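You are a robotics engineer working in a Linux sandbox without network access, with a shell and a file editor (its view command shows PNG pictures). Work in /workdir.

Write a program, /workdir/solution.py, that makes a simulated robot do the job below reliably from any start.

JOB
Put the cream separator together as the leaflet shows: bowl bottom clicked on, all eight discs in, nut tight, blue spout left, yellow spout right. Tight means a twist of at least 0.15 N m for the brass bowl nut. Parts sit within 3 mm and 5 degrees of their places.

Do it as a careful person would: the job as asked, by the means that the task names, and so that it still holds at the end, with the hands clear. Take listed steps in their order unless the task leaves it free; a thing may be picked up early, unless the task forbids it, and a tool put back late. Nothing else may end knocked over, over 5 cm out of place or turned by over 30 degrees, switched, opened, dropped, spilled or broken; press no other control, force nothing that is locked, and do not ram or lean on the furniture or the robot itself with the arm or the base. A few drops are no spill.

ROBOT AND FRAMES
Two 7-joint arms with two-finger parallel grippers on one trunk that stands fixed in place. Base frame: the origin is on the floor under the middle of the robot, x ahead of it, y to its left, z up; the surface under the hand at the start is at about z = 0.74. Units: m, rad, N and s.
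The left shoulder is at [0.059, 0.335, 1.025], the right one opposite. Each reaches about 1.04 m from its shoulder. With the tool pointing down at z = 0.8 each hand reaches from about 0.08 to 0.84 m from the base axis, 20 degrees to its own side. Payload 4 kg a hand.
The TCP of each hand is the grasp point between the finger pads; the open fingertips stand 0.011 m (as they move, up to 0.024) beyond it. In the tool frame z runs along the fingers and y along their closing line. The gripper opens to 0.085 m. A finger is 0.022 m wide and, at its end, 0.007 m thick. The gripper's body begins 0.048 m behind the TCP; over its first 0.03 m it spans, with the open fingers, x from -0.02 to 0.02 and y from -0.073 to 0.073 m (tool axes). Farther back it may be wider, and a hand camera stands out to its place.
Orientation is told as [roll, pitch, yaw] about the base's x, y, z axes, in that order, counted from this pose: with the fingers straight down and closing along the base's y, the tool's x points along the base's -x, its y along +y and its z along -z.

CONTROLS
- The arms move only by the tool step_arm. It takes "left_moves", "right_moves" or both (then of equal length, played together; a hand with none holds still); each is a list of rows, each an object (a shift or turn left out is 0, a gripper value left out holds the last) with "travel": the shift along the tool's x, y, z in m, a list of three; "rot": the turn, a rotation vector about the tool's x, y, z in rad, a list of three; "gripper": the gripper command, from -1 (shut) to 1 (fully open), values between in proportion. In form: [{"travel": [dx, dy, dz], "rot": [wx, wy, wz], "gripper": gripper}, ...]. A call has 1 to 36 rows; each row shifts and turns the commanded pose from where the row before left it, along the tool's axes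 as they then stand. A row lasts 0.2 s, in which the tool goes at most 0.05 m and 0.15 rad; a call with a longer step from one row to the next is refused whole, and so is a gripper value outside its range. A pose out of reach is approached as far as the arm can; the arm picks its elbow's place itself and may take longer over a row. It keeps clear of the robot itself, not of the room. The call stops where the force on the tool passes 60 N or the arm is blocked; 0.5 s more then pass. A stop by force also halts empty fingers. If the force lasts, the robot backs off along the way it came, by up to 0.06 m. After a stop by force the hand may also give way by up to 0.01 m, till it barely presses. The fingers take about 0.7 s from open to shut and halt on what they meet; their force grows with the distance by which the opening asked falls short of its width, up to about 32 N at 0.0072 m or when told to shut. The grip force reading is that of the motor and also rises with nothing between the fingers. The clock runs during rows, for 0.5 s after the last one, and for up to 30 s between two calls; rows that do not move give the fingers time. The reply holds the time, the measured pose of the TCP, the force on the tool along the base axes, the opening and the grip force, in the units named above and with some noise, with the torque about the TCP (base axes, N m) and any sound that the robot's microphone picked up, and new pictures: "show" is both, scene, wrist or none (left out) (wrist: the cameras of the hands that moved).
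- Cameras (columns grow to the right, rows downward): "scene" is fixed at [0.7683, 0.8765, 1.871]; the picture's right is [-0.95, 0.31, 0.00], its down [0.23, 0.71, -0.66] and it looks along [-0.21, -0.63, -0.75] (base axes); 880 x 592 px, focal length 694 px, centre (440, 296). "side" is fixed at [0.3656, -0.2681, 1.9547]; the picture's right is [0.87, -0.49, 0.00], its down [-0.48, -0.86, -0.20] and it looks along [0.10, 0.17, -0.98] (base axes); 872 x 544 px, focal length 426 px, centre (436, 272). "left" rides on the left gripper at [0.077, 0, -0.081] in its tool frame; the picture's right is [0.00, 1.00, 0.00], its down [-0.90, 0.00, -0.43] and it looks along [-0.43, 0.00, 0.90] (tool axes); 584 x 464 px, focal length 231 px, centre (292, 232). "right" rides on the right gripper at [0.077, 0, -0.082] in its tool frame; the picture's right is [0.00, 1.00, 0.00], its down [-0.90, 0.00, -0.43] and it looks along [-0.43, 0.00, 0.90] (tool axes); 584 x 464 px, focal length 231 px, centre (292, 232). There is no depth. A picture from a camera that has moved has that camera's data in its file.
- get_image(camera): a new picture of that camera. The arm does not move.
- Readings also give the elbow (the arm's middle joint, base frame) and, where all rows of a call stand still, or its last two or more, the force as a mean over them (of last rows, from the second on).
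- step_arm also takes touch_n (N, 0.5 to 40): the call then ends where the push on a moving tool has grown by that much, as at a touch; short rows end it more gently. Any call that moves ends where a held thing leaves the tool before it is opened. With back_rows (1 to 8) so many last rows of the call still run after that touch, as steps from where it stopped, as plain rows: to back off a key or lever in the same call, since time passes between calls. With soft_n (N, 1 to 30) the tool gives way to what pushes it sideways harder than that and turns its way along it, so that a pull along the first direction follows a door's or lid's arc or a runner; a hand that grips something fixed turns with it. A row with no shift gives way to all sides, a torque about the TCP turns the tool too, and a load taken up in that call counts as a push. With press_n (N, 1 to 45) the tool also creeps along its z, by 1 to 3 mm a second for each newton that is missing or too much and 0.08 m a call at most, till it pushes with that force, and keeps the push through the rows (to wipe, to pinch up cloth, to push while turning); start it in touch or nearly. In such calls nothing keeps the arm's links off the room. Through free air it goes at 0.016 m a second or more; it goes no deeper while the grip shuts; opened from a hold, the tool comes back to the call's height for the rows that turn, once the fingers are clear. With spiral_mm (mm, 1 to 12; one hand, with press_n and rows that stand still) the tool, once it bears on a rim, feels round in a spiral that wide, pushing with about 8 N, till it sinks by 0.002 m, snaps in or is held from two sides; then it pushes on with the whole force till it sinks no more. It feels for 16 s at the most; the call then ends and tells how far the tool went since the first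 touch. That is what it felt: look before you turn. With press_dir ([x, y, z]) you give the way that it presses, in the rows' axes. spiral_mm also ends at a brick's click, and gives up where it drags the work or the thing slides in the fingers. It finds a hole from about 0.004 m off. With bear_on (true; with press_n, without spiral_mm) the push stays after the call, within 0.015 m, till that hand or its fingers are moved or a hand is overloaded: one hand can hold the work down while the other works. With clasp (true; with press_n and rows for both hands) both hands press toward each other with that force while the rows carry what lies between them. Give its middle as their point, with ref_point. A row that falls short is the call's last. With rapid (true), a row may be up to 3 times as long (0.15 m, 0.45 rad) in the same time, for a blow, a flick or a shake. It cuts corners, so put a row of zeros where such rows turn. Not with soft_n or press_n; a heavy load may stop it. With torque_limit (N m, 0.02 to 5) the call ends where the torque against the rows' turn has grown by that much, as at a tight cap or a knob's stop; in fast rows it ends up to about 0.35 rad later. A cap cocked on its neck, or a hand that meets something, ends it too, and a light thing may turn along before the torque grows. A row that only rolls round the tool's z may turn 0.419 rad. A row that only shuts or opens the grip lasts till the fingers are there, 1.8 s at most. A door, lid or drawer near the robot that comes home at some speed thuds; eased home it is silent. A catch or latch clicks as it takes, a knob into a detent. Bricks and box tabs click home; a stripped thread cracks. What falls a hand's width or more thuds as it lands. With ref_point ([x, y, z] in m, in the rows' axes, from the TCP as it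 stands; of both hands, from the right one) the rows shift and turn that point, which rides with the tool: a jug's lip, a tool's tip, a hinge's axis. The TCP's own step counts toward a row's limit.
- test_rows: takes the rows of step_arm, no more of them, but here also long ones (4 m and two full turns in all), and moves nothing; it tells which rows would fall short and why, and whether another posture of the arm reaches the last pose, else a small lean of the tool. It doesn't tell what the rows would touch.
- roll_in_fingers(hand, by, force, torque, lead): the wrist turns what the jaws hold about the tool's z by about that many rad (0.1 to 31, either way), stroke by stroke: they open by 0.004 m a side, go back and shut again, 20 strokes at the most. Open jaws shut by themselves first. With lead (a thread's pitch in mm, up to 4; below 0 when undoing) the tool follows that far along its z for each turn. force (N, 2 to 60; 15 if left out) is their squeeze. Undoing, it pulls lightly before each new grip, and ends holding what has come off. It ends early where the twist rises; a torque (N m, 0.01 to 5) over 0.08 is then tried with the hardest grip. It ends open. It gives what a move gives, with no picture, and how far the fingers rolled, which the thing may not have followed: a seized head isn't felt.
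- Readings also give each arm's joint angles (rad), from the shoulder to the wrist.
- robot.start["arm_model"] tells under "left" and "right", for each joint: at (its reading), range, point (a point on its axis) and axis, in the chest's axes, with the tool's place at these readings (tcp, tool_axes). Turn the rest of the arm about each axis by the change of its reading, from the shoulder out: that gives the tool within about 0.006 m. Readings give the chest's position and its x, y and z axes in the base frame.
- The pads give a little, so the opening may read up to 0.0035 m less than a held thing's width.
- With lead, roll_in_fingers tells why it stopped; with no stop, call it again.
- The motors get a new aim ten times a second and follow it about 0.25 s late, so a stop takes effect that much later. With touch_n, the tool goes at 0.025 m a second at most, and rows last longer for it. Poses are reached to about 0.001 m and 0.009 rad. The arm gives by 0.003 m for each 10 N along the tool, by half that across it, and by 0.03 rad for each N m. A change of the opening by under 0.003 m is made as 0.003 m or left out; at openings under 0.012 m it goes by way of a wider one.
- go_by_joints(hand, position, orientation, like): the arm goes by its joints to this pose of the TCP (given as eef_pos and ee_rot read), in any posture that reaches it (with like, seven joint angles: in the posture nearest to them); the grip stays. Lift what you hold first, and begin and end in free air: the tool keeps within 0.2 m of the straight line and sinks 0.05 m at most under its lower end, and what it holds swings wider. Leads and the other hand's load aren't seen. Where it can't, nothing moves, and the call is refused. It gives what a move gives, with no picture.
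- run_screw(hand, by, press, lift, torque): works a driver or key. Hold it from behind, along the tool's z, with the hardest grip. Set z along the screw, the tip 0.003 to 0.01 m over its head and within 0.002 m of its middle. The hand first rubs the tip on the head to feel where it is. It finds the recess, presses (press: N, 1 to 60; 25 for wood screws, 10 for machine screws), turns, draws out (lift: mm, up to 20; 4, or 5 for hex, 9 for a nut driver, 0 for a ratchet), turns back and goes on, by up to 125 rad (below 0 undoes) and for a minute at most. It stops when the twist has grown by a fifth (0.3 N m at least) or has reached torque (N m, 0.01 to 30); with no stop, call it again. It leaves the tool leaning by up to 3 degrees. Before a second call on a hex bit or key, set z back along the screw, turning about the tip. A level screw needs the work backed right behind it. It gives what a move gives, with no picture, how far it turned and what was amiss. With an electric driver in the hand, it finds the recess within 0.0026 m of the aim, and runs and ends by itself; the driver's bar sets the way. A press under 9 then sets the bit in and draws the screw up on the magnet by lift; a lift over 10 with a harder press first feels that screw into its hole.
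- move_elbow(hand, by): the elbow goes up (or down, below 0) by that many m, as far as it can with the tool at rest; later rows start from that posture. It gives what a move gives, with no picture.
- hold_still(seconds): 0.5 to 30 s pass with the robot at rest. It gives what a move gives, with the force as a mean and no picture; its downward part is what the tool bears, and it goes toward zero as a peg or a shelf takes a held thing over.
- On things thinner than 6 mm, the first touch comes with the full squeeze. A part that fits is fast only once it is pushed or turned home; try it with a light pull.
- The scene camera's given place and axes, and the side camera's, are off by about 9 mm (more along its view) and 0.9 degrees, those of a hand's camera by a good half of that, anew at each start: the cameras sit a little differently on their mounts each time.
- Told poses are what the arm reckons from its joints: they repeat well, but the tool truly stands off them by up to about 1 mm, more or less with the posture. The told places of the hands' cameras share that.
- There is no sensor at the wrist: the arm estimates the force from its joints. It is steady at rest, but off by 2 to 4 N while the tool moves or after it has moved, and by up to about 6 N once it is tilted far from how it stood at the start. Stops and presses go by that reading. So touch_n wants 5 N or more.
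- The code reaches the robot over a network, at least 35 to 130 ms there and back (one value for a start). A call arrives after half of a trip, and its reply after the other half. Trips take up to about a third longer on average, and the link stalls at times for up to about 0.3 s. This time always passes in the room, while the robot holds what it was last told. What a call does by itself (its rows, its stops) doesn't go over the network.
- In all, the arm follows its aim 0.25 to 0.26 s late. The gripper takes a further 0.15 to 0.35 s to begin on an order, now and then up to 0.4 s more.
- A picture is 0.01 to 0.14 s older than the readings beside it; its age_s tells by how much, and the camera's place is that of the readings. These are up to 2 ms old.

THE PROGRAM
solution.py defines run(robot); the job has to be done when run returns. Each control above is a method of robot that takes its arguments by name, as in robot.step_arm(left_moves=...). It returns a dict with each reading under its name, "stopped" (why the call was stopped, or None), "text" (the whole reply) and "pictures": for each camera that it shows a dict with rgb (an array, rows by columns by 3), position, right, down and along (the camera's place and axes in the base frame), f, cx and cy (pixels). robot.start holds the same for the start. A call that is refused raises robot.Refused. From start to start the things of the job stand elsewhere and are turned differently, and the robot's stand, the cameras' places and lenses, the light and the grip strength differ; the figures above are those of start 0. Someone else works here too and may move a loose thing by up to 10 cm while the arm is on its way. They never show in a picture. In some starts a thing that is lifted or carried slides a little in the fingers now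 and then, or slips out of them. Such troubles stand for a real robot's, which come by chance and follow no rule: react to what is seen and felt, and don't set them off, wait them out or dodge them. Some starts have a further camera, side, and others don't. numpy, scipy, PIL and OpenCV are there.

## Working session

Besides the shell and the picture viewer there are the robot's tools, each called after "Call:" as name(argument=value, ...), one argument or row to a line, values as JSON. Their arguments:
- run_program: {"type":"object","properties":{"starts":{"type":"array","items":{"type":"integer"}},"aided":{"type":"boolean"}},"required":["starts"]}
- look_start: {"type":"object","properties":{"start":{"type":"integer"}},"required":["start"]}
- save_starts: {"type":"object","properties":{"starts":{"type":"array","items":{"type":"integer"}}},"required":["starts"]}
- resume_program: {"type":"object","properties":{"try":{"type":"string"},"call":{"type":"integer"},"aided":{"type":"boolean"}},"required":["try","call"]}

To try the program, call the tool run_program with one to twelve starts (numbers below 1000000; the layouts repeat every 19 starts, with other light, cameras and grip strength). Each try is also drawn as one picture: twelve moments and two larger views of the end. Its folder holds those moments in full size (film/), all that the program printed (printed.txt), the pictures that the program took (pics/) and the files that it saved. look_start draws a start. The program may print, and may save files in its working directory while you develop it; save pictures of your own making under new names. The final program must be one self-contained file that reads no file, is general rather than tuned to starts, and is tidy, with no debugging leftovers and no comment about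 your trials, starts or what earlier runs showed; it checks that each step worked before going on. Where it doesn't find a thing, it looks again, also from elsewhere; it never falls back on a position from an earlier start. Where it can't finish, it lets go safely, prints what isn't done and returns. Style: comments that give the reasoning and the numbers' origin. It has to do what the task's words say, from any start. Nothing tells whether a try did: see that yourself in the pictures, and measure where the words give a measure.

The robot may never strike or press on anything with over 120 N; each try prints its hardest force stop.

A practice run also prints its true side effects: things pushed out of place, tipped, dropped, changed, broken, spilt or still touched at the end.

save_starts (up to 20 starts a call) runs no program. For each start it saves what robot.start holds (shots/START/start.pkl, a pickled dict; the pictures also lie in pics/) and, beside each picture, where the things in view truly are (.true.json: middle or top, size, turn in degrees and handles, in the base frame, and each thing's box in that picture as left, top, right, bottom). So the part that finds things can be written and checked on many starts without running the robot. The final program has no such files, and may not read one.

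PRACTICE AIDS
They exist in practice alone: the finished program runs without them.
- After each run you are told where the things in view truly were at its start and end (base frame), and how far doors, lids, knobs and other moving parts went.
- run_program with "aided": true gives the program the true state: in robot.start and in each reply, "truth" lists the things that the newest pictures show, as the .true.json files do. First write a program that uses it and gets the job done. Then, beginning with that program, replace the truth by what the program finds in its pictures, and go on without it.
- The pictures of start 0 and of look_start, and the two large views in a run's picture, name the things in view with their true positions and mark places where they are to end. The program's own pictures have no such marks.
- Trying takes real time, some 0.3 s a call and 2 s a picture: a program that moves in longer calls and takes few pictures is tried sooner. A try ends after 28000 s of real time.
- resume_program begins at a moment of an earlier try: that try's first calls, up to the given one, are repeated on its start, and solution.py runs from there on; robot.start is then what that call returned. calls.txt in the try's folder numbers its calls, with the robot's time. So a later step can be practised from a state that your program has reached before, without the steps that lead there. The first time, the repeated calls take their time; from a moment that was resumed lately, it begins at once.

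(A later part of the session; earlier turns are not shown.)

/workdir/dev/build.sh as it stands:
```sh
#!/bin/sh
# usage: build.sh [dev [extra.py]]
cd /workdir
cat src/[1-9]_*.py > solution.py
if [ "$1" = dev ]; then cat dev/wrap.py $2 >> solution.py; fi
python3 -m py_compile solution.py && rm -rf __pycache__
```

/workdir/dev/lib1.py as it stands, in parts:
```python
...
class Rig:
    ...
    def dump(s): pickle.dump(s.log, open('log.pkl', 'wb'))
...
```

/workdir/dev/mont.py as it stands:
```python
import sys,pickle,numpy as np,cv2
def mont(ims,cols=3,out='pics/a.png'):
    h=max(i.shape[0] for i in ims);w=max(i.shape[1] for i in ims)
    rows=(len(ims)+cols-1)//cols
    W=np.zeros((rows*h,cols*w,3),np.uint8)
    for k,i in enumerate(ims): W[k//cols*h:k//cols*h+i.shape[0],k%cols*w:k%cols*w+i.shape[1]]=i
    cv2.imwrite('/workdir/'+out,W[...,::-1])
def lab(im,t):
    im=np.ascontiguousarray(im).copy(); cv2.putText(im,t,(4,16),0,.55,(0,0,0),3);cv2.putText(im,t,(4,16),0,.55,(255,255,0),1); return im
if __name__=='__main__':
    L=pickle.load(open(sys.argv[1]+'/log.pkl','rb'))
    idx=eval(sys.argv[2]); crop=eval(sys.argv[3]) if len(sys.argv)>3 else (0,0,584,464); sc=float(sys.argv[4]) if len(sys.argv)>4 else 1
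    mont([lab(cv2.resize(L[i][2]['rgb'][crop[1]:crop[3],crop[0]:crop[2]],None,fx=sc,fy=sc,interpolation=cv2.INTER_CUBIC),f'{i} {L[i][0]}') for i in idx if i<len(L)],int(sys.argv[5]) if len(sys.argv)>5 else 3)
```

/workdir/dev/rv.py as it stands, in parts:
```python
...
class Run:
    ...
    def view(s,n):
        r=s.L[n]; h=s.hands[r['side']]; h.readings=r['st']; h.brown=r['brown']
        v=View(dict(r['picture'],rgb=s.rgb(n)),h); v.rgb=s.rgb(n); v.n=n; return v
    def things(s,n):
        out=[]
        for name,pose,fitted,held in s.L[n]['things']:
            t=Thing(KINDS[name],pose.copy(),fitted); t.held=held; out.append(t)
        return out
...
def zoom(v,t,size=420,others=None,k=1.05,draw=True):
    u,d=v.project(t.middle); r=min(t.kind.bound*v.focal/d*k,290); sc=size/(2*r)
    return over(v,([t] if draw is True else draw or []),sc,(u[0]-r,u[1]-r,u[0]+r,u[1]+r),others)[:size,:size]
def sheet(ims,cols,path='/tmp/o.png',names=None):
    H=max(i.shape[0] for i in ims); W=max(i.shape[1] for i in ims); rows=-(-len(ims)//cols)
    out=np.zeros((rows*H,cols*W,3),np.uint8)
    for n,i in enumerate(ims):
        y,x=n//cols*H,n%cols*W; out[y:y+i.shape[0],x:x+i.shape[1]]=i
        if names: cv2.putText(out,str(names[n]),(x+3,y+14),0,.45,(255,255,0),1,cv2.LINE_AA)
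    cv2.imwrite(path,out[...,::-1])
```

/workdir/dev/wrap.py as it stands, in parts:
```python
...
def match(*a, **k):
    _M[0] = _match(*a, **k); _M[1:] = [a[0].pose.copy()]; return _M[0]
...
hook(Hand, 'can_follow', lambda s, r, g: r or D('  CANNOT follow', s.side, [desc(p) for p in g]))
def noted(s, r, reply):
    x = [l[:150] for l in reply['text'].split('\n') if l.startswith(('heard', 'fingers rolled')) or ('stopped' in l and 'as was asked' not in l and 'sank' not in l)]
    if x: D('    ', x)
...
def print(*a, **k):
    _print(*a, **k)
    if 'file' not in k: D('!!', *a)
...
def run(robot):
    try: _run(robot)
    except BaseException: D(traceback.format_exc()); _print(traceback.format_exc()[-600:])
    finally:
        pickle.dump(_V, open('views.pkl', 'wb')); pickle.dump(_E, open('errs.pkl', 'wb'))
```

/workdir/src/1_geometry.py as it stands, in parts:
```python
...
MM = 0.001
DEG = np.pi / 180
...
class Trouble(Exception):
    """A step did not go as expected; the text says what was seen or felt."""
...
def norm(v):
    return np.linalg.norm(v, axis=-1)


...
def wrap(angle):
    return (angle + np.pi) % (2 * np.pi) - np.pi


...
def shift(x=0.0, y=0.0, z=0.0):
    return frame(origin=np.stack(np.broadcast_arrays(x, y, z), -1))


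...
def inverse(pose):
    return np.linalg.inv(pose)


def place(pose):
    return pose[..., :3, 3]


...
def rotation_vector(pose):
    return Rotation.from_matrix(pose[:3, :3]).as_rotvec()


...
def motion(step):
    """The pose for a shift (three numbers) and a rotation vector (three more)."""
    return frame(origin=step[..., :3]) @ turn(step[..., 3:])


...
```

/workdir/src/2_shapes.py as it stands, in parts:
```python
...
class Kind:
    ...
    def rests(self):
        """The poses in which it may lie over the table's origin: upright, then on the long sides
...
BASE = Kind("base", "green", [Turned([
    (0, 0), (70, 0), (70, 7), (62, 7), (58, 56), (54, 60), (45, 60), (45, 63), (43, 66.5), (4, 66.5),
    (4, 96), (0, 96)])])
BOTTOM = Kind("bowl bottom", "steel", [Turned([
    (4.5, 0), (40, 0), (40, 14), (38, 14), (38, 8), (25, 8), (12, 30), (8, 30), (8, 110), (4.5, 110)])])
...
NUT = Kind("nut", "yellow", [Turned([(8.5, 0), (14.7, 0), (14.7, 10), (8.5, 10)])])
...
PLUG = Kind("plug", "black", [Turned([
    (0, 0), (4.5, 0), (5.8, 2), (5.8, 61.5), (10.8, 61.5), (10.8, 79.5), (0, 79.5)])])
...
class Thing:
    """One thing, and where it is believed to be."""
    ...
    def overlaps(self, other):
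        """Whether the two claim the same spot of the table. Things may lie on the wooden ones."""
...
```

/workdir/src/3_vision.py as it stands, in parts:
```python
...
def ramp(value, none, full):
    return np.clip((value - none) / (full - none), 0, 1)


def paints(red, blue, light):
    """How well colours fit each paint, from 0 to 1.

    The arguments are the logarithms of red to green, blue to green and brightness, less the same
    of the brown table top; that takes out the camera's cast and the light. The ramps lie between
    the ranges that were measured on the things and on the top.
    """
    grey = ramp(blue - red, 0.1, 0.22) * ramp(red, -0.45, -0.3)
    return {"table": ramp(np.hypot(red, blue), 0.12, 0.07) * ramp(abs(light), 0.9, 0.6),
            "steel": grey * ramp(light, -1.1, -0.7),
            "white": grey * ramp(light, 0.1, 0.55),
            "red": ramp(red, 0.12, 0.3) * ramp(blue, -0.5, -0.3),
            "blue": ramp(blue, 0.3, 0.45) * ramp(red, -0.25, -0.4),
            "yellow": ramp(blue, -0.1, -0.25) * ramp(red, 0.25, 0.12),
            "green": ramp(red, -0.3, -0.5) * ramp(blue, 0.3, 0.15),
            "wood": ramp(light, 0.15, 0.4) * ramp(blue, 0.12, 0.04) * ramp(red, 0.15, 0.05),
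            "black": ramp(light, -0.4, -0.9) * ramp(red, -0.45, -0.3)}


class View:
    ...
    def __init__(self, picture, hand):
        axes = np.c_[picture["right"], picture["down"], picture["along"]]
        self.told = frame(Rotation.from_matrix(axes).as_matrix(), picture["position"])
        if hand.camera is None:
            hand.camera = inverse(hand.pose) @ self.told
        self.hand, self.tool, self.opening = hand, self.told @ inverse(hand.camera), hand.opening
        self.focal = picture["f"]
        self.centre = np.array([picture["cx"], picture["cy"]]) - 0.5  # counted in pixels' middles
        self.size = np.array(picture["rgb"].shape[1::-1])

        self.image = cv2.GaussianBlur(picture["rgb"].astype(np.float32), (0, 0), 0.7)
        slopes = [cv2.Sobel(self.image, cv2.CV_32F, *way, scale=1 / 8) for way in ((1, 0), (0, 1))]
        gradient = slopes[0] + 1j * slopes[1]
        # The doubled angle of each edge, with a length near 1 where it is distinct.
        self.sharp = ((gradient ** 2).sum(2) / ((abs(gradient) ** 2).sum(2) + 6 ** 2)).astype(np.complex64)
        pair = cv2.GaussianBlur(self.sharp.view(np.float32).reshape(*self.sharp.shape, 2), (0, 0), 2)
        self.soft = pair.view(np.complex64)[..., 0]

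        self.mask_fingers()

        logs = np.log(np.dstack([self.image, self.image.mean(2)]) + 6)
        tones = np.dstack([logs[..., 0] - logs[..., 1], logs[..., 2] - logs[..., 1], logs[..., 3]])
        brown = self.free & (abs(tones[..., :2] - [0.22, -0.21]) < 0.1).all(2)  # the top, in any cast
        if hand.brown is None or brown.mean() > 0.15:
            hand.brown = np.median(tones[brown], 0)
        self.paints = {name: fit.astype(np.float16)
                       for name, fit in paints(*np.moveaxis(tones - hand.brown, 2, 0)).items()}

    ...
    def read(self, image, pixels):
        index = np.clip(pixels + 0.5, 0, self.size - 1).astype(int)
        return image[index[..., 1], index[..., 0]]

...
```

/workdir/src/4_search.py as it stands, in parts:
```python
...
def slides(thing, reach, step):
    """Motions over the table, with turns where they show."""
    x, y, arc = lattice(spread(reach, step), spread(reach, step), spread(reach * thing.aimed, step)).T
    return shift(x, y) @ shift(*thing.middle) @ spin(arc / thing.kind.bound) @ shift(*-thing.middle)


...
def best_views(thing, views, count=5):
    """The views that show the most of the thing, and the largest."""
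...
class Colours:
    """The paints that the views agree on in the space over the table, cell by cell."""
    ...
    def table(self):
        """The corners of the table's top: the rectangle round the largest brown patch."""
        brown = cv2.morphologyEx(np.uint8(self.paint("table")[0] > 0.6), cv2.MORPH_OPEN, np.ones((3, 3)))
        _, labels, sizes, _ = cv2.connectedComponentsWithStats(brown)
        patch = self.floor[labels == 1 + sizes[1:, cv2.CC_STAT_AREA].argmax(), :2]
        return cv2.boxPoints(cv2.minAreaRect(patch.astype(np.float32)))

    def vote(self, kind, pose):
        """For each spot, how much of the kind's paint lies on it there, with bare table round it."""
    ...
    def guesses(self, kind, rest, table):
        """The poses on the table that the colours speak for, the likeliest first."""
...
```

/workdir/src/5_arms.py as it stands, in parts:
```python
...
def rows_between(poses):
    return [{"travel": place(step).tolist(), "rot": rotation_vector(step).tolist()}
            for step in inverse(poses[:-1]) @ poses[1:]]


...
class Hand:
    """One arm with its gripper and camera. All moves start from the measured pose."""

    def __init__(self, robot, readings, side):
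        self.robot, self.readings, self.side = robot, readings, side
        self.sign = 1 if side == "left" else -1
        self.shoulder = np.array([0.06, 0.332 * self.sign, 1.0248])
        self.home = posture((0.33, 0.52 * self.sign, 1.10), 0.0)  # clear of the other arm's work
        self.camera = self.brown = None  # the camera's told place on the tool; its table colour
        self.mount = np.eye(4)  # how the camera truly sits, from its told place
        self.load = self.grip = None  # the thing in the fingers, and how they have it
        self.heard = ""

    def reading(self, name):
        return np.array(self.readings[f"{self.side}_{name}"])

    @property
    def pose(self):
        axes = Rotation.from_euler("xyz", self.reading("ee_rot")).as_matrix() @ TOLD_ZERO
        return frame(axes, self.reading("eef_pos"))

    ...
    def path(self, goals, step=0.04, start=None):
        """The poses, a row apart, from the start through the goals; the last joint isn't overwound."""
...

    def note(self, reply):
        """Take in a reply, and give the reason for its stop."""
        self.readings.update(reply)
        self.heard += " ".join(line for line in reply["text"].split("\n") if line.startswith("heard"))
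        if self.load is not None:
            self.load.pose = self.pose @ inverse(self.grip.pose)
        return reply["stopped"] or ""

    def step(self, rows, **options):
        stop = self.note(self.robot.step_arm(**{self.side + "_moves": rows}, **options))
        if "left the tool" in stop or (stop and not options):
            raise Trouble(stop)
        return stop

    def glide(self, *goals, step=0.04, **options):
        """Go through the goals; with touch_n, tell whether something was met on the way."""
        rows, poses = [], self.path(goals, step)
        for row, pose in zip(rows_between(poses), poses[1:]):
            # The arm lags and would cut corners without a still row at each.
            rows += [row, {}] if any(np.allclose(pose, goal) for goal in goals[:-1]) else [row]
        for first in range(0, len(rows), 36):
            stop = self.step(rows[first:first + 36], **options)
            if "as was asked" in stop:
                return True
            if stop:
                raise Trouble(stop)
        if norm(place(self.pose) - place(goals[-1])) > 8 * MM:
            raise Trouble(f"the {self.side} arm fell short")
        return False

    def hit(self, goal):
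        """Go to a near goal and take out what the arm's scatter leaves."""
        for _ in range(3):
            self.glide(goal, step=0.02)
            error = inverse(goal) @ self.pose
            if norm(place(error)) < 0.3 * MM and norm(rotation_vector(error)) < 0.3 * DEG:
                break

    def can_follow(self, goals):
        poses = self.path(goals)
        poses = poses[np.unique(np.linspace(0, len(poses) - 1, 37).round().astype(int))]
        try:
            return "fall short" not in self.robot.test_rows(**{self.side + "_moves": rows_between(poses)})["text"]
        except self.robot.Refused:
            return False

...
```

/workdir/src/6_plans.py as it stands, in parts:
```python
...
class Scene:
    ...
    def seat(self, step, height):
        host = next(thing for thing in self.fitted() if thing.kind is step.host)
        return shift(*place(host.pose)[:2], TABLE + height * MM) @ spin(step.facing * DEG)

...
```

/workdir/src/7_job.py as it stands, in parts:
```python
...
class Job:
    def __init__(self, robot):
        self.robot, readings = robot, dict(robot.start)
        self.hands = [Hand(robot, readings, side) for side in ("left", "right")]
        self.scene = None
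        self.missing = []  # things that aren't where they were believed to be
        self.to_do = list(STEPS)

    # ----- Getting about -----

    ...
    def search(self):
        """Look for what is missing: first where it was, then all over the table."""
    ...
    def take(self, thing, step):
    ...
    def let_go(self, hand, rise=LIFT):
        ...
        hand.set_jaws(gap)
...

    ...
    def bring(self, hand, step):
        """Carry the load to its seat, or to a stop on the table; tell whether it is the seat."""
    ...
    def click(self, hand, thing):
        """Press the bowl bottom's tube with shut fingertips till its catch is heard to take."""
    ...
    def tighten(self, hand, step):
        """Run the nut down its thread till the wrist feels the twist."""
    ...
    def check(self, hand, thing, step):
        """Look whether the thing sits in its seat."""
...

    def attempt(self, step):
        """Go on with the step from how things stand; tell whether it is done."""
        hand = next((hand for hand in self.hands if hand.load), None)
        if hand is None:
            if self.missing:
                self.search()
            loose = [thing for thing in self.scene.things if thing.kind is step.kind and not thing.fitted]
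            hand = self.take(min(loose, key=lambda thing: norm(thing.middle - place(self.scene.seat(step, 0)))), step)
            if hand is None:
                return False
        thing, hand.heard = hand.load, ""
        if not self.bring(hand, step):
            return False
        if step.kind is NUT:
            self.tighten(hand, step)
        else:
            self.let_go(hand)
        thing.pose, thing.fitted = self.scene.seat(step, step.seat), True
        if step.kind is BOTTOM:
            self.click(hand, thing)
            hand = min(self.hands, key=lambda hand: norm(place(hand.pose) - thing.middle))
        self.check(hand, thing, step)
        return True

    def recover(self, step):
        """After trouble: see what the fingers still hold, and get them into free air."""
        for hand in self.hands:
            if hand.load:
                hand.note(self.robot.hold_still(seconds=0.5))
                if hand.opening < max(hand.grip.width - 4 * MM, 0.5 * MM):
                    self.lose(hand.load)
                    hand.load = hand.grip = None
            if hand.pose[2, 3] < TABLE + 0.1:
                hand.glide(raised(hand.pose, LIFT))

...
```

View /tmp/o.png

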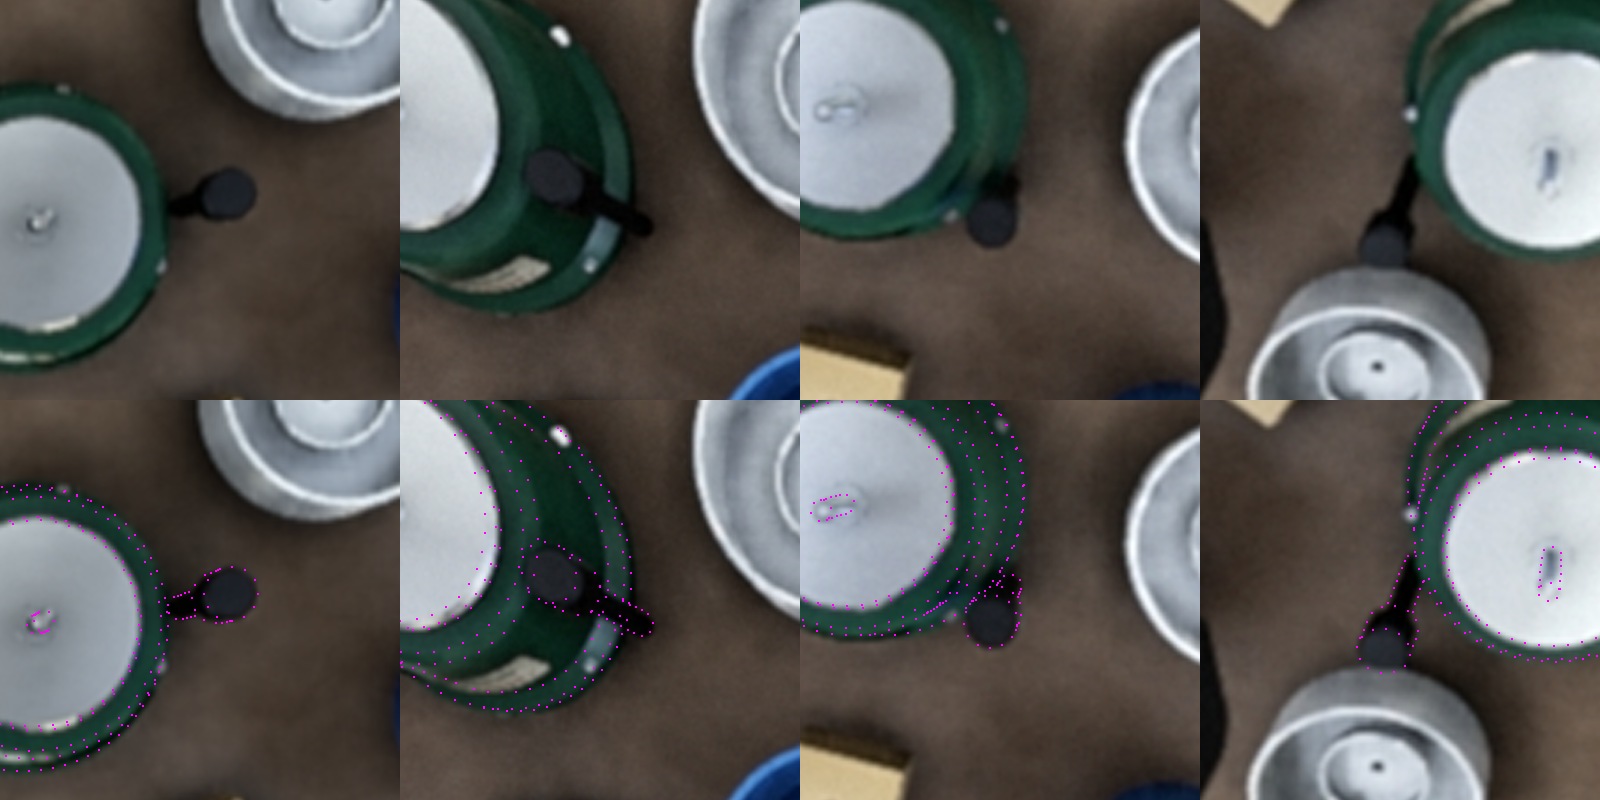

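```bash
cd /workdir; python3 - <<'E'
import re
def sub(f,a,b):
    s=open(f).read(); assert s.count(a)==1,(f,a,s.count(a)); open(f,'w').write(s.replace(a,b))
sub('src/3_vision.py','''"black": ramp(light, -0.4, -0.9) * ramp(red, -0.45, -0.3)}''','''"black": grey * ramp(light, -0.2, -0.55)}''')
sub('src/3_vision.py','hand.camera = inverse(hand.pose) @ self.told','hand.camera = inverse(hand.measured) @ self.told')
f='src/5_arms.py'
sub(f,'''    """One arm with its gripper and camera. All moves start from the measured pose."""''','''    """One arm with its gripper and camera."""''')
sub(f,'''        self.heard = ""

''','''        self.heard = ""
        self.pose = self.measured if readings else None  # where the tool is aimed

''')
sub(f,'''    def pose(self):
        axes''','''    def measured(self):
        axes''')
sub(f,'''    def note(self, reply):
        """Take in a reply, and give the reason for its stop."""
        self.readings.update(reply)
''','''    def note(self, reply, aim=None):
        """Take in a reply, and give the reason for its stop.

        The arm hunts round its aim by half a millimetre. So the aim is reckoned from the rows,
        and gives way to the reading only as far as the two differ by more than that.
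        """
        self.readings.update(reply)
        self.pose = self.measured
        if aim is not None and not reply["stopped"]:
            gap = place(aim) - place(self.pose)
            self.pose = shift(*gap * 0.75 * ramp(norm(gap), 3 * MM, MM)) @ self.pose
''')
sub(f,'''    def step(self, rows, **options):
        stop = self.note(self.robot.step_arm(**{self.side + "_moves": rows}, **options))
''','''    def step(self, rows, **options):
        aim = self.pose
        for row in rows:
            aim = aim @ motion(np.r_[row.get("travel", (0, 0, 0)), row.get("rot", (0, 0, 0))])
        stop = self.note(self.robot.step_arm(**{self.side + "_moves": rows}, **options), aim)
''')
s=open(f).read()
a=s.index('    def glide('); b=s.index('    def can_follow(')
s=s[:a]+'''    def glide(self, *goals, step=0.04, **options):
        """Go through the goals; with touch_n, tell whether something was met on the way."""
        for _ in range(2):  # after a push, the arm's give makes the first go end short
            rows, poses = [], self.path(goals, step)
            for row, pose in zip(rows_between(poses), poses[1:]):
                # The arm lags, and without a still row it would cut the corner at a goal.
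                rows += [row, {}] if any(np.allclose(pose, goal) for goal in goals) else [row]
            for first in range(0, len(rows), 36):
                stop = self.step(rows[first:first + 36], **options)
                if "as was asked" in stop:
                    return True
                if stop:
                    raise Trouble(stop)
            if norm(place(self.pose) - place(goals[-1])) < 5 * MM:
                return False
            goals = goals[-1:]
        raise Trouble(f"the {self.side} arm fell short")

    def hit(self, goal):
        """Go to a near goal, and take out what is left of the way."""
        for _ in range(3):
            self.glide(goal, step=0.02)
            error = inverse(goal) @ self.pose
            if norm(place(error)) < 0.3 * MM and norm(rotation_vector(error)) < 0.3 * DEG:
                break

'''+s[b:]
open(f,'w').write(s)
f='src/7_job.py'
s=open(f).read()
a=s.index('    def attempt('); b=s.index('    def recover(')
s=s[:a]+'''    def attempt(self, step):
        """Go on with the step from how things stand; tell whether it is done."""
        if self.placed is None:
            hand = next((hand for hand in self.hands if hand.load), None)
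            if hand is None:
                if self.missing:
                    self.search()
                loose = [thing for thing in self.scene.things if thing.kind is step.kind and not thing.fitted]
                hand = self.take(min(loose, key=lambda thing: norm(thing.middle - place(self.scene.seat(step, 0)))), step)
                if hand is None:
                    return False
            thing, hand.heard = hand.load, ""
            if not self.bring(hand, step):
                return False
            if step.kind is NUT:
                self.tighten(hand, step)
            else:
                self.let_go(hand)
            thing.pose, thing.fitted, self.placed = self.scene.seat(step, step.seat), True, thing
        thing = self.placed
        hand = min(self.hands, key=lambda hand: norm(place(hand.pose) - thing.middle))
        if step.kind is BOTTOM:
            self.click(hand, thing)
            hand = min(self.hands, key=lambda hand: norm(place(hand.pose) - thing.middle))
        self.check(hand, thing, step)
        self.placed = None
        return True

'''+s[b:]
s=s.replace('''        self.to_do = list(STEPS)
''','''        self.to_do = list(STEPS)
        self.placed = None  # a thing let go in its seat, and not yet checked
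''')
open(f,'w').write(s)
E
cat > /tmp/a.py <<'E'
exec(open('/workdir/dev/rv.py').read())
for run in ('015_start29','015_start30','015_start31'):
    R=Run(run); V=[R.view(n) for n in range(12)]; T=[t for t in R.things(12) if t.kind is not PLUG]
    base=[t for t in T if t.kind is BASE][0]
    C=Colours(V); tab=C.table(); vo=C.vote(PLUG,PLUG.rests()[0]); print(run)
    for g in C.guesses(PLUG,PLUG.rests()[0],tab)[:8]:
        t=Thing(PLUG,g); s=best_views(t,V); o=[x.kind.name for x in T if t.overlaps(x)]
        c=np.unravel_index(norm(C.floor-place(g)).argmin(),vo.shape)
        match(t,s[:3],T,slides(t,.015,.003),soft=True); f=match(t,s,T,slides(t,.003,.001))
        print(round(vo[c],2),(place(g)-place(base.pose))/MM,(place(t.pose)-place(base.pose))/MM,o,round(f,2))
print(vo[np.unravel_index(norm(C.floor-place(base.pose)-[-.029,-.073,0]).argmin(),vo.shape)])
E
python3 /tmp/a.py
```

```text
015_start29
0.46 [ 56.2 626.4   0. ] [ 60.2 635.4   0. ] [] 0.09
0.45 [128.2 632.4   0. ] [125.2 650.4   0. ] [] 0.07
0.4 [-249.8  -69.6    0. ] [-259.8  -63.6    0. ] [] 0.05
0.39 [248.2 632.4   0. ] [257.2 647.4   0. ] [] 0.13
0.37 [338.2 638.4   0. ] [344.2 651.4   0. ] [] 0.24
0.36 [ -15.8 -105.6    0. ] [ -15.8 -105.6    0. ] [] 0.32
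0.27 [-249.8  128.4    0. ] [-252.8  110.4    0. ] [] 0.1
0.19 [ -51.8 -609.6    0. ] [ -57.8 -609.6    0. ] [] 0.07
015_start30
0.48 [ 38.6 640.1   0. ] [ 52.6 652.1   0. ] [] 0.02
0.47 [ -3.4 640.1   0. ] [-21.4 653.1   0. ] [] 0.12
0.47 [ 80.6 640.1   0. ] [ 68.6 654.1   0. ] [] 0.05
0.43 [116.6  70.1   0. ] [113.6  67.1   0. ] [] 0.43
0.25 [182.6 646.1   0. ] [198.6 659.1   0. ] [] 0.17
0.2 [ 392.6 -307.9    0. ] [ 396.6 -299.9    0. ] [] 0.07
0.17 [ 326.6 -259.9    0. ] [ 335.6 -248.9    0. ] [] 0.04
0.17 [-243.4 -103.9    0. ] [-256.4 -101.9    0. ] [] 0.11
015_start31
0.31 [-29.4 -82.4  -0. ] [-28.4 -73.4  -0. ] [] 0.51
0.27 [-251.4   85.6   -0. ] [-261.4   85.6   -0. ] [] 0.1
0.27 [ 90.6 109.6  -0. ] [ 89.6 103.6  -0. ] ['bowl bottom'] 0.15
0.24 [-251.4   25.6   -0. ] [-255.4   24.6   -0. ] [] 0.07
0.23 [-119.4  631.6   -0. ] [-113.4  649.6   -0. ] [] 0.0
0.21 [ 396.6 -292.4   -0. ] [ 394.6 -274.4   -0. ] [] 0.01
0.15 [-53.4  97.6  -0. ] [-56.4 100.6  -0. ] ['disc'] 0.09
0.13 [ 222.6 -442.4   -0. ] [ 207.6 -440.4   -0. ] [] 0.0
0.2504713
```

```bash
cd /workdir; cat > /tmp/a.py <<'E'
exec(open('/workdir/dev/rv.py').read())
ims=[]
for run in ('015_start29','015_start30'):
    R=Run(run); V=[R.view(n) for n in range(12)]; T=R.things(12)
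    base=[t for t in T if t.kind is BASE][0]; t=[t for t in T if t.kind is PLUG][0]
    s=best_views(t,V); print((place(t.pose)-place(base.pose))/MM,match(t,s,T),[round(match(t,[v],T),2) for v in s])
    ims+=[zoom(v,t,300,T,1.5,d) for d in (False,True) for v in s]
sheet(ims,5)
E
python3 /tmp/a.py
```

```text
[ -14.5 -104.4    0. ] 0.3848092918810637 [np.float64(-0.08), np.float64(0.48), np.float64(-0.05), np.float64(0.55), np.float64(0.44)]
[112.1  67.    0. ] 0.4386886706635288 [np.float64(0.55), np.float64(0.52), np.float64(-0.01), np.float64(0.5), np.float64(0.06)]
```

View /tmp/o.png

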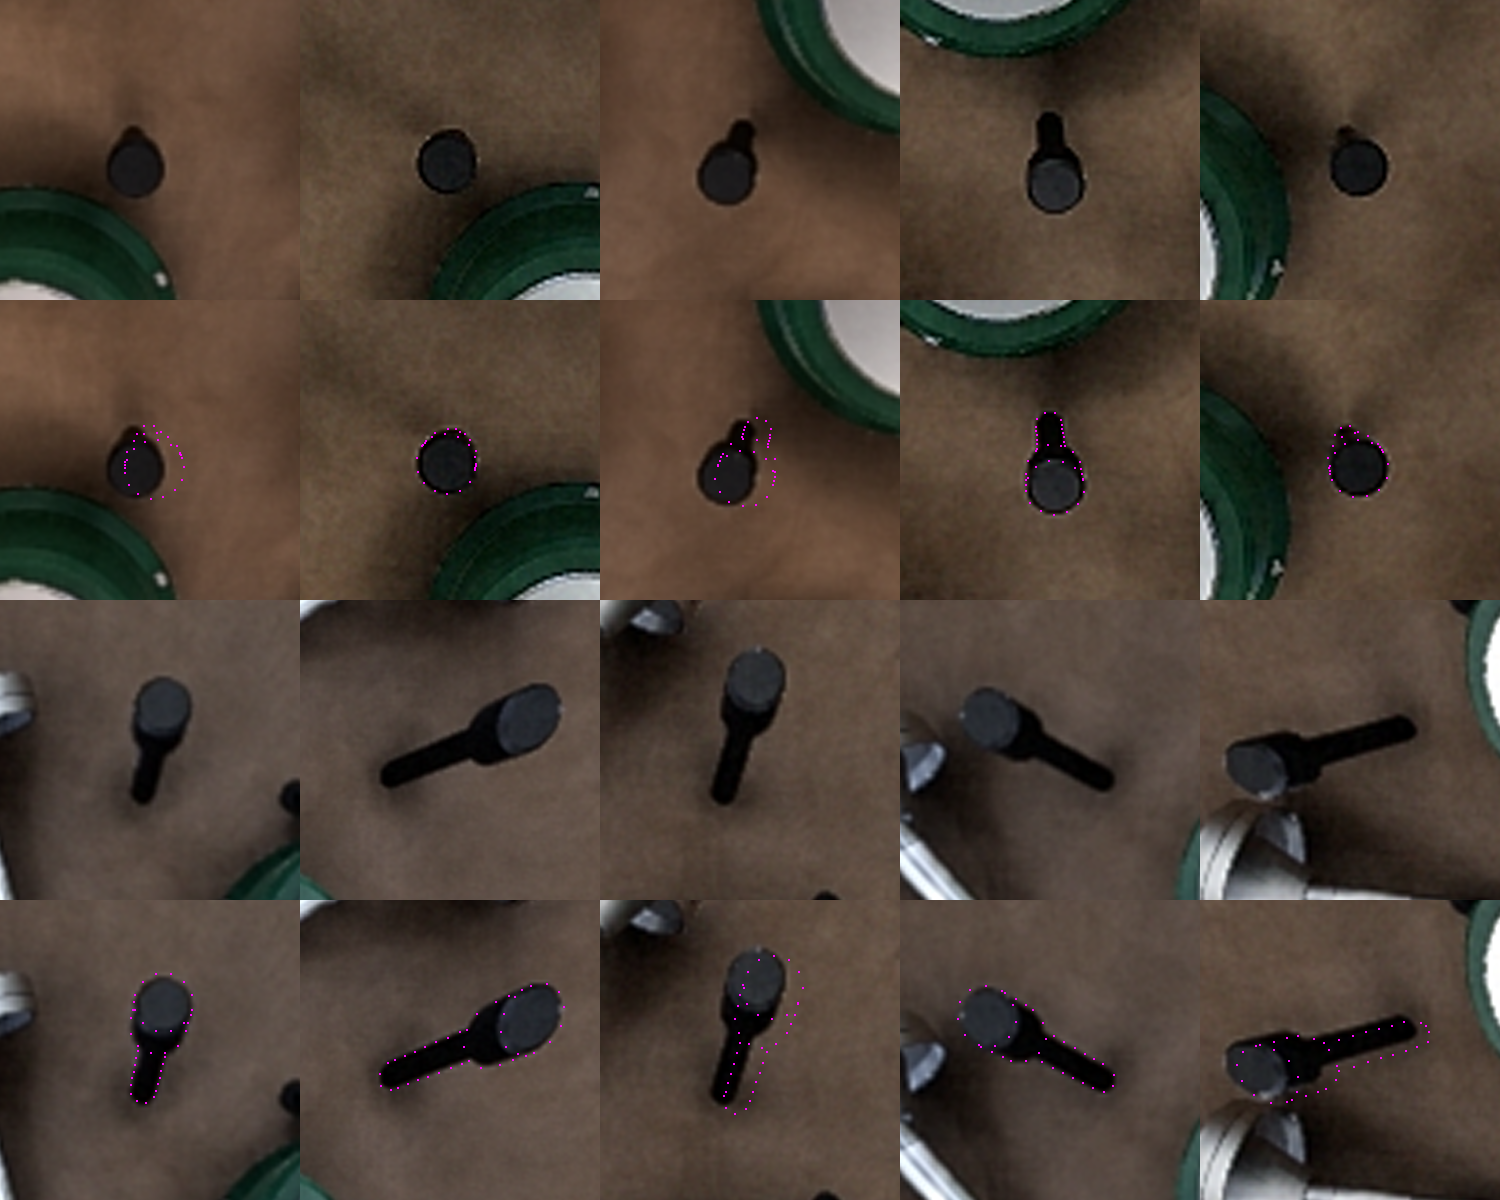

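```bash
cd /workdir; python3 - <<'E'
s=open('dev/wrap.py').read()
s=s.replace("""        pickle.dump(_V,""","""        for r in _V: r['mount'] = next(h.mount for h in _J[0].hands if h.side == r['side'])
        pickle.dump(_V,""")
open('dev/wrap.py','w').write(s)
E
dev/build.sh dev
```

```text
(no output)
```

Call:
run_program(
  starts=[32,33,34,35],
  aided=true,
)

```text
start 32: the program ran to its end; ended at 15 s after 3 calls; force stops 0; side effects: none; picture: runs/017_start32/film.png
truly, at the start (base frame, m): red rubber ring middle [0.6, 0.341, 0.748], turned 40.0 degrees; separator disc middle [0.375, 0.089, 0.753], turned -90.0 degrees; separator disc middle [0.342, 0.177, 0.753], turned -96.0 degrees; separator disc middle [0.336, 0.27, 0.753], turned 11.0 degrees; separator disc middle [0.327, 0.422, 0.753], turned -121.0 degrees; separator disc middle [0.468, 0.046, 0.753], turned 176.0 degrees; separator disc middle [0.456, 0.192, 0.753], turned -70.0 degrees; separator disc middle [0.43, 0.283, 0.753], turned -83.0 degrees; separator disc middle [0.429, 0.468, 0.753], turned 33.0 degrees; white top disc middle [0.644, 0.198, 0.758], turned 135.0 degrees; separator bowl hood middle [0.724, 0.008, 0.784], turned -67.0 degrees; blue skim spout middle [0.425, -0.241, 0.786], turned -96.0 degrees; yellow cream spout middle [0.396, -0.478, 0.756], turned 138.0 degrees; white float chamber middle [0.739, -0.148, 0.76], turned 129.0 degrees; red float middle [0.305, -0.061, 0.75], turned -115.0 degrees; steel milk tank middle [0.61, -0.394, 0.773], turned 93.0 degrees
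truly, at the end (base frame, m): red rubber ring middle [0.6, 0.341, 0.748], turned 40.0 degrees; separator disc middle [0.375, 0.089, 0.753], turned -90.0 degrees; separator disc middle [0.342, 0.177, 0.753], turned -96.0 degrees; separator disc middle [0.336, 0.27, 0.753], turned 11.0 degrees; separator disc middle [0.327, 0.422, 0.753], turned -121.0 degrees; separator disc middle [0.468, 0.046, 0.753], turned 176.0 degrees; separator disc middle [0.456, 0.192, 0.753], turned -70.0 degrees; separator disc middle [0.43, 0.283, 0.753], turned -83.0 degrees; separator disc middle [0.429, 0.468, 0.753], turned 33.0 degrees; white top disc middle [0.644, 0.198, 0.758], turned 135.0 degrees; separator bowl hood middle [0.724, 0.008, 0.784], turned -67.0 degrees; blue skim spout middle [0.425, -0.241, 0.786], turned -96.0 degrees; yellow cream spout middle [0.396, -0.478, 0.756], turned 138.0 degrees; white float chamber middle [0.739, -0.148, 0.76], turned 129.0 degrees; red float middle [0.305, -0.061, 0.75], turned -115.0 degrees; steel milk tank middle [0.61, -0.394, 0.773], turned 93.0 degrees
 d = norm(place(g[-1]) - place(s.pose)); r = _glide(s, *g, **k); e = inverse(g[-1]) @ s.pose
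                                                ~~~~~~^^^^^^^^^^^^
  File "solution.py", line 819, in glide
    stop = self.step(rows[first:first + 36], **options)
  File "solution.py", line 806, in step
    stop = self.note(self.robot.step_arm(**{self.side + "_moves": rows}, **options), aim)
  File "solution.py", line 1552, in g
    r = f(self, *a, **k); after(self, r, *a, **k); return r
                          ~~~~~^^^^^^^^^^^^^^^^^^
TypeError: noted() takes 3 positional arguments but 4 were given

start 33: the program ran to its end; ended at 14 s after 3 calls; force stops 0; side effects: none; picture: runs/017_start33/film.png
truly, at the start (base frame, m): red rubber ring middle [0.733, 0.278, 0.748], turned -31.0 degrees; separator disc middle [0.44, -0.034, 0.753], turned 68.0 degrees; separator disc middle [0.459, 0.089, 0.753], turned 25.0 degrees; separator disc middle [0.455, 0.179, 0.753], turned -4.0 degrees; separator disc middle [0.451, 0.279, 0.753], turned -113.0 degrees; separator disc middle [0.543, -0.034, 0.753], turned -29.0 degrees; separator disc middle [0.551, 0.093, 0.753], turned -95.0 degrees; separator disc middle [0.58, 0.225, 0.753], turned -100.0 degrees; separator disc middle [0.612, 0.384, 0.753], turned -72.0 degrees; white top disc middle [0.777, 0.163, 0.758], turned 176.0 degrees; separator bowl hood middle [0.664, 0.102, 0.784], turned -97.0 degrees; blue skim spout middle [0.542, -0.295, 0.786], turned -110.0 degrees; yellow cream spout middle [0.512, -0.509, 0.756], turned 26.0 degrees; white float chamber middle [0.838, -0.319, 0.76], turned 1.0 degrees; red float middle [0.872, -0.163, 0.75], turned -44.0 degrees; steel milk tank middle [0.745, -0.554, 0.773], turned -51.0 degrees
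truly, at the end (base frame, m): red rubber ring middle [0.733, 0.278, 0.748], turned -31.0 degrees; separator disc middle [0.44, -0.034, 0.753], turned 68.0 degrees; separator disc middle [0.459, 0.089, 0.753], turned 25.0 degrees; separator disc middle [0.455, 0.179, 0.753], turned -4.0 degrees; separator disc middle [0.451, 0.279, 0.753], turned -113.0 degrees; separator disc middle [0.543, -0.034, 0.753], turned -29.0 degrees; separator disc middle [0.551, 0.093, 0.753], turned -95.0 degrees; separator disc middle [0.58, 0.225, 0.753], turned -100.0 degrees; separator disc middle [0.612, 0.384, 0.753], turned -72.0 degrees; white top disc middle [0.777, 0.163, 0.758], turned 176.0 degrees; separator bowl hood middle [0.664, 0.102, 0.784], turned -97.0 degrees; blue skim spout middle [0.542, -0.295, 0.786], turned -110.0 degrees; yellow cream spout middle [0.512, -0.509, 0.756], turned 26.0 degrees; white float chamber middle [0.838, -0.319, 0.76], turned 1.0 degrees; red float middle [0.872, -0.163, 0.75], turned -44.0 degrees; steel milk tank middle [0.745, -0.554, 0.773], turned -51.0 degrees
 d = norm(place(g[-1]) - place(s.pose)); r = _glide(s, *g, **k); e = inverse(g[-1]) @ s.pose
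                                                ~~~~~~^^^^^^^^^^^^
  File "solution.py", line 819, in glide
    stop = self.step(rows[first:first + 36], **options)
  File "solution.py", line 806, in step
    stop = self.note(self.robot.step_arm(**{self.side + "_moves": rows}, **options), aim)
  File "solution.py", line 1552, in g
    r = f(self, *a, **k); after(self, r, *a, **k); return r
                          ~~~~~^^^^^^^^^^^^^^^^^^
TypeError: noted() takes 3 positional arguments but 4 were given

start 34: the program ran to its end; ended at 15 s after 3 calls; force stops 0; side effects: none; picture: runs/017_start34/film.png
truly, at the start (base frame, m): red rubber ring middle [0.633, 0.378, 0.742], turned -152.0 degrees; separator disc middle [0.36, 0.035, 0.753], turned 110.0 degrees; separator disc middle [0.355, 0.213, 0.753], turned -37.0 degrees; separator disc middle [0.364, 0.354, 0.753], turned 170.0 degrees; separator disc middle [0.455, 0.484, 0.753], turned 54.0 degrees; separator disc middle [0.456, 0.083, 0.753], turned -86.0 degrees; separator disc middle [0.456, 0.174, 0.753], turned -98.0 degrees; separator disc middle [0.449, 0.291, 0.753], turned -90.0 degrees; separator disc middle [0.448, 0.392, 0.753], turned -90.0 degrees; white top disc middle [0.667, 0.249, 0.758], turned -108.0 degrees; separator bowl hood middle [0.543, 0.235, 0.784], turned -90.0 degrees; blue skim spout middle [0.385, -0.203, 0.786], turned 87.0 degrees; yellow cream spout middle [0.404, -0.478, 0.756], turned -124.0 degrees; white float chamber middle [0.748, -0.093, 0.76], turned 148.0 degrees; red float middle [0.523, -0.208, 0.75], turned -115.0 degrees; steel milk tank middle [0.709, -0.329, 0.773], turned -17.0 degrees
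truly, at the end (base frame, m): red rubber ring middle [0.633, 0.378, 0.742], turned -152.0 degrees; separator disc middle [0.36, 0.035, 0.753], turned 110.0 degrees; separator disc middle [0.355, 0.213, 0.753], turned -37.0 degrees; separator disc middle [0.364, 0.354, 0.753], turned 170.0 degrees; separator disc middle [0.455, 0.484, 0.753], turned 54.0 degrees; separator disc middle [0.456, 0.083, 0.753], turned -86.0 degrees; separator disc middle [0.456, 0.174, 0.753], turned -98.0 degrees; separator disc middle [0.449, 0.291, 0.753], turned -90.0 degrees; separator disc middle [0.448, 0.392, 0.753], turned -90.0 degrees; white top disc middle [0.667, 0.249, 0.758], turned -108.0 degrees; separator bowl hood middle [0.543, 0.235, 0.784], turned -90.0 degrees; blue skim spout middle [0.385, -0.203, 0.786], turned 87.0 degrees; yellow cream spout middle [0.404, -0.478, 0.756], turned -124.0 degrees; white float chamber middle [0.748, -0.093, 0.76], turned 148.0 degrees; red float middle [0.523, -0.208, 0.75], turned -115.0 degrees; steel milk tank middle [0.709, -0.329, 0.773], turned -17.0 degrees
 d = norm(place(g[-1]) - place(s.pose)); r = _glide(s, *g, **k); e = inverse(g[-1]) @ s.pose
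                                                ~~~~~~^^^^^^^^^^^^
  File "solution.py", line 819, in glide
    stop = self.step(rows[first:first + 36], **options)
  File "solution.py", line 806, in step
    stop = self.note(self.robot.step_arm(**{self.side + "_moves": rows}, **options), aim)
  File "solution.py", line 1552, in g
    r = f(self, *a, **k); after(self, r, *a, **k); return r
                          ~~~~~^^^^^^^^^^^^^^^^^^
TypeError: noted() takes 3 positional arguments but 4 were given

start 35: the program ran to its end; ended at 14 s after 3 calls; force stops 0; side effects: none; picture: runs/017_start35/film.png
truly, at the start (base frame, m): red rubber ring middle [0.631, 0.358, 0.748], turned -67.0 degrees; separator disc middle [0.399, 0.012, 0.753], turned -95.0 degrees; separator disc middle [0.412, 0.132, 0.753], turned 70.0 degrees; separator disc middle [0.41, 0.242, 0.753], turned -94.0 degrees; separator disc middle [0.486, 0.424, 0.753], turned 112.0 degrees; separator disc middle [0.489, 0.014, 0.753], turned -82.0 degrees; separator disc middle [0.504, 0.125, 0.753], turned -74.0 degrees; separator disc middle [0.505, 0.224, 0.753], turned -101.0 degrees; separator disc middle [0.511, 0.319, 0.753], turned -99.0 degrees; white top disc middle [0.623, 0.194, 0.758], turned 97.0 degrees; separator bowl hood middle [0.814, -0.102, 0.784], turned 93.0 degrees; blue skim spout middle [0.43, -0.293, 0.786], turned 79.0 degrees; yellow cream spout middle [0.462, -0.509, 0.756], turned -175.0 degrees; white float chamber middle [0.705, -0.261, 0.76], turned -55.0 degrees; red float middle [0.556, -0.259, 0.75], turned 19.0 degrees; steel milk tank middle [0.772, -0.534, 0.773], turned -146.0 degrees
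truly, at the end (base frame, m): red rubber ring middle [0.631, 0.358, 0.748], turned -67.0 degrees; separator disc middle [0.399, 0.012, 0.753], turned -95.0 degrees; separator disc middle [0.412, 0.132, 0.753], turned 70.0 degrees; separator disc middle [0.41, 0.242, 0.753], turned -94.0 degrees; separator disc middle [0.486, 0.424, 0.753], turned 112.0 degrees; separator disc middle [0.489, 0.014, 0.753], turned -82.0 degrees; separator disc middle [0.504, 0.125, 0.753], turned -74.0 degrees; separator disc middle [0.505, 0.224, 0.753], turned -101.0 degrees; separator disc middle [0.511, 0.319, 0.753], turned -99.0 degrees; white top disc middle [0.623, 0.194, 0.758], turned 97.0 degrees; separator bowl hood middle [0.814, -0.102, 0.784], turned 93.0 degrees; blue skim spout middle [0.43, -0.293, 0.786], turned 79.0 degrees; yellow cream spout middle [0.462, -0.509, 0.756], turned -175.0 degrees; white float chamber middle [0.705, -0.261, 0.76], turned -55.0 degrees; red float middle [0.556, -0.259, 0.75], turned 19.0 degrees; steel milk tank middle [0.772, -0.534, 0.773], turned -146.0 degrees
 d = norm(place(g[-1]) - place(s.pose)); r = _glide(s, *g, **k); e = inverse(g[-1]) @ s.pose
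                                                ~~~~~~^^^^^^^^^^^^
  File "solution.py", line 819, in glide
    stop = self.step(rows[first:first + 36], **options)
  File "solution.py", line 806, in step
    stop = self.note(self.robot.step_arm(**{self.side + "_moves": rows}, **options), aim)
  File "solution.py", line 1552, in g
    r = f(self, *a, **k); after(self, r, *a, **k); return r
                          ~~~~~^^^^^^^^^^^^^^^^^^
TypeError: noted() takes 3 positional arguments but 4 were given
```

```bash
cd /workdir; sed -i 's/def noted(s, r, reply):/def noted(s, r, reply, aim=None):/; s/_print(traceback.format_exc()\[-600:\])/_print(traceback.format_exc()[-150:])/' dev/wrap.py; dev/build.sh dev
```

```text
(no output)
```

Call:
run_program(
  starts=[32],
  aided=true,
)

```text
start 32: the program ran to its end; ended at 802 s after 491 calls; force stops 0; side effects: none; picture: runs/018_start32/film.png
truly, at the start (base frame, m): red rubber ring middle [0.6, 0.341, 0.748], turned 40.0 degrees; separator disc middle [0.375, 0.089, 0.753], turned -90.0 degrees; separator disc middle [0.342, 0.177, 0.753], turned -96.0 degrees; separator disc middle [0.336, 0.27, 0.753], turned 11.0 degrees; separator disc middle [0.327, 0.422, 0.753], turned -121.0 degrees; separator disc middle [0.468, 0.046, 0.753], turned 176.0 degrees; separator disc middle [0.456, 0.192, 0.753], turned -70.0 degrees; separator disc middle [0.43, 0.283, 0.753], turned -83.0 degrees; separator disc middle [0.429, 0.468, 0.753], turned 33.0 degrees; white top disc middle [0.644, 0.198, 0.758], turned 135.0 degrees; separator bowl hood middle [0.724, 0.008, 0.784], turned -67.0 degrees; blue skim spout middle [0.425, -0.241, 0.786], turned -96.0 degrees; yellow cream spout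 middle [0.396, -0.478, 0.756], turned 138.0 degrees; white float chamber middle [0.739, -0.148, 0.76], turned 129.0 degrees; red float middle [0.305, -0.061, 0.75], turned -115.0 degrees; steel milk tank middle [0.61, -0.394, 0.773], turned 93.0 degrees
truly, at the end (base frame, m): red rubber ring middle [0.538, -0.03, 0.817], turned -12.0 degrees; separator disc middle [0.538, -0.03, 0.836], turned -82.0 degrees; separator disc middle [0.538, -0.031, 0.848], turned -81.0 degrees; separator disc middle [0.538, -0.031, 0.859], turned -48.0 degrees; separator disc middle [0.538, -0.03, 0.865], turned -171.0 degrees; separator disc middle [0.538, -0.03, 0.83], turned -172.0 degrees; separator disc middle [0.538, -0.03, 0.842], turned -127.0 degrees; separator disc middle [0.538, -0.031, 0.853], turned -140.0 degrees; separator disc middle [0.539, -0.03, 0.871], turned -39.0 degrees; white top disc middle [0.538, -0.03, 0.882], turned 75.0 degrees; separator bowl hood middle [0.539, -0.03, 0.864], turned -67.0 degrees; blue skim spout middle [0.515, -0.046, 0.846], turned 36.0 degrees; yellow cream spout middle [0.396, -0.478, 0.756], turned 138.0 degrees; white float chamber middle [0.739, -0.148, 0.76], turned 129.0 degrees; red float middle [0.305, -0.061, 0.75], turned -115.0 degrees; steel milk tank middle [0.61, -0.394, 0.773], turned 93.0 degrees
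yellow spout: no way found to bring the yellow spout to its place
yellow spout: no way found to bring the yellow spout to its place
yellow spout: no way found to bring the yellow spout to its place
yellow spout: no way found to bring the yellow spout to its place
yellow spout: no way found to bring the yellow spout to its place
yellow spout: no way found to bring the yellow spout to its place
yellow spout: no way found to bring the yellow spout to its place
yellow spout: no way found to bring the yellow spout to its place
Gave up: the yellow spout wouldn't go in. Not done: yellow spout, float chamber, float, tank, plug
```

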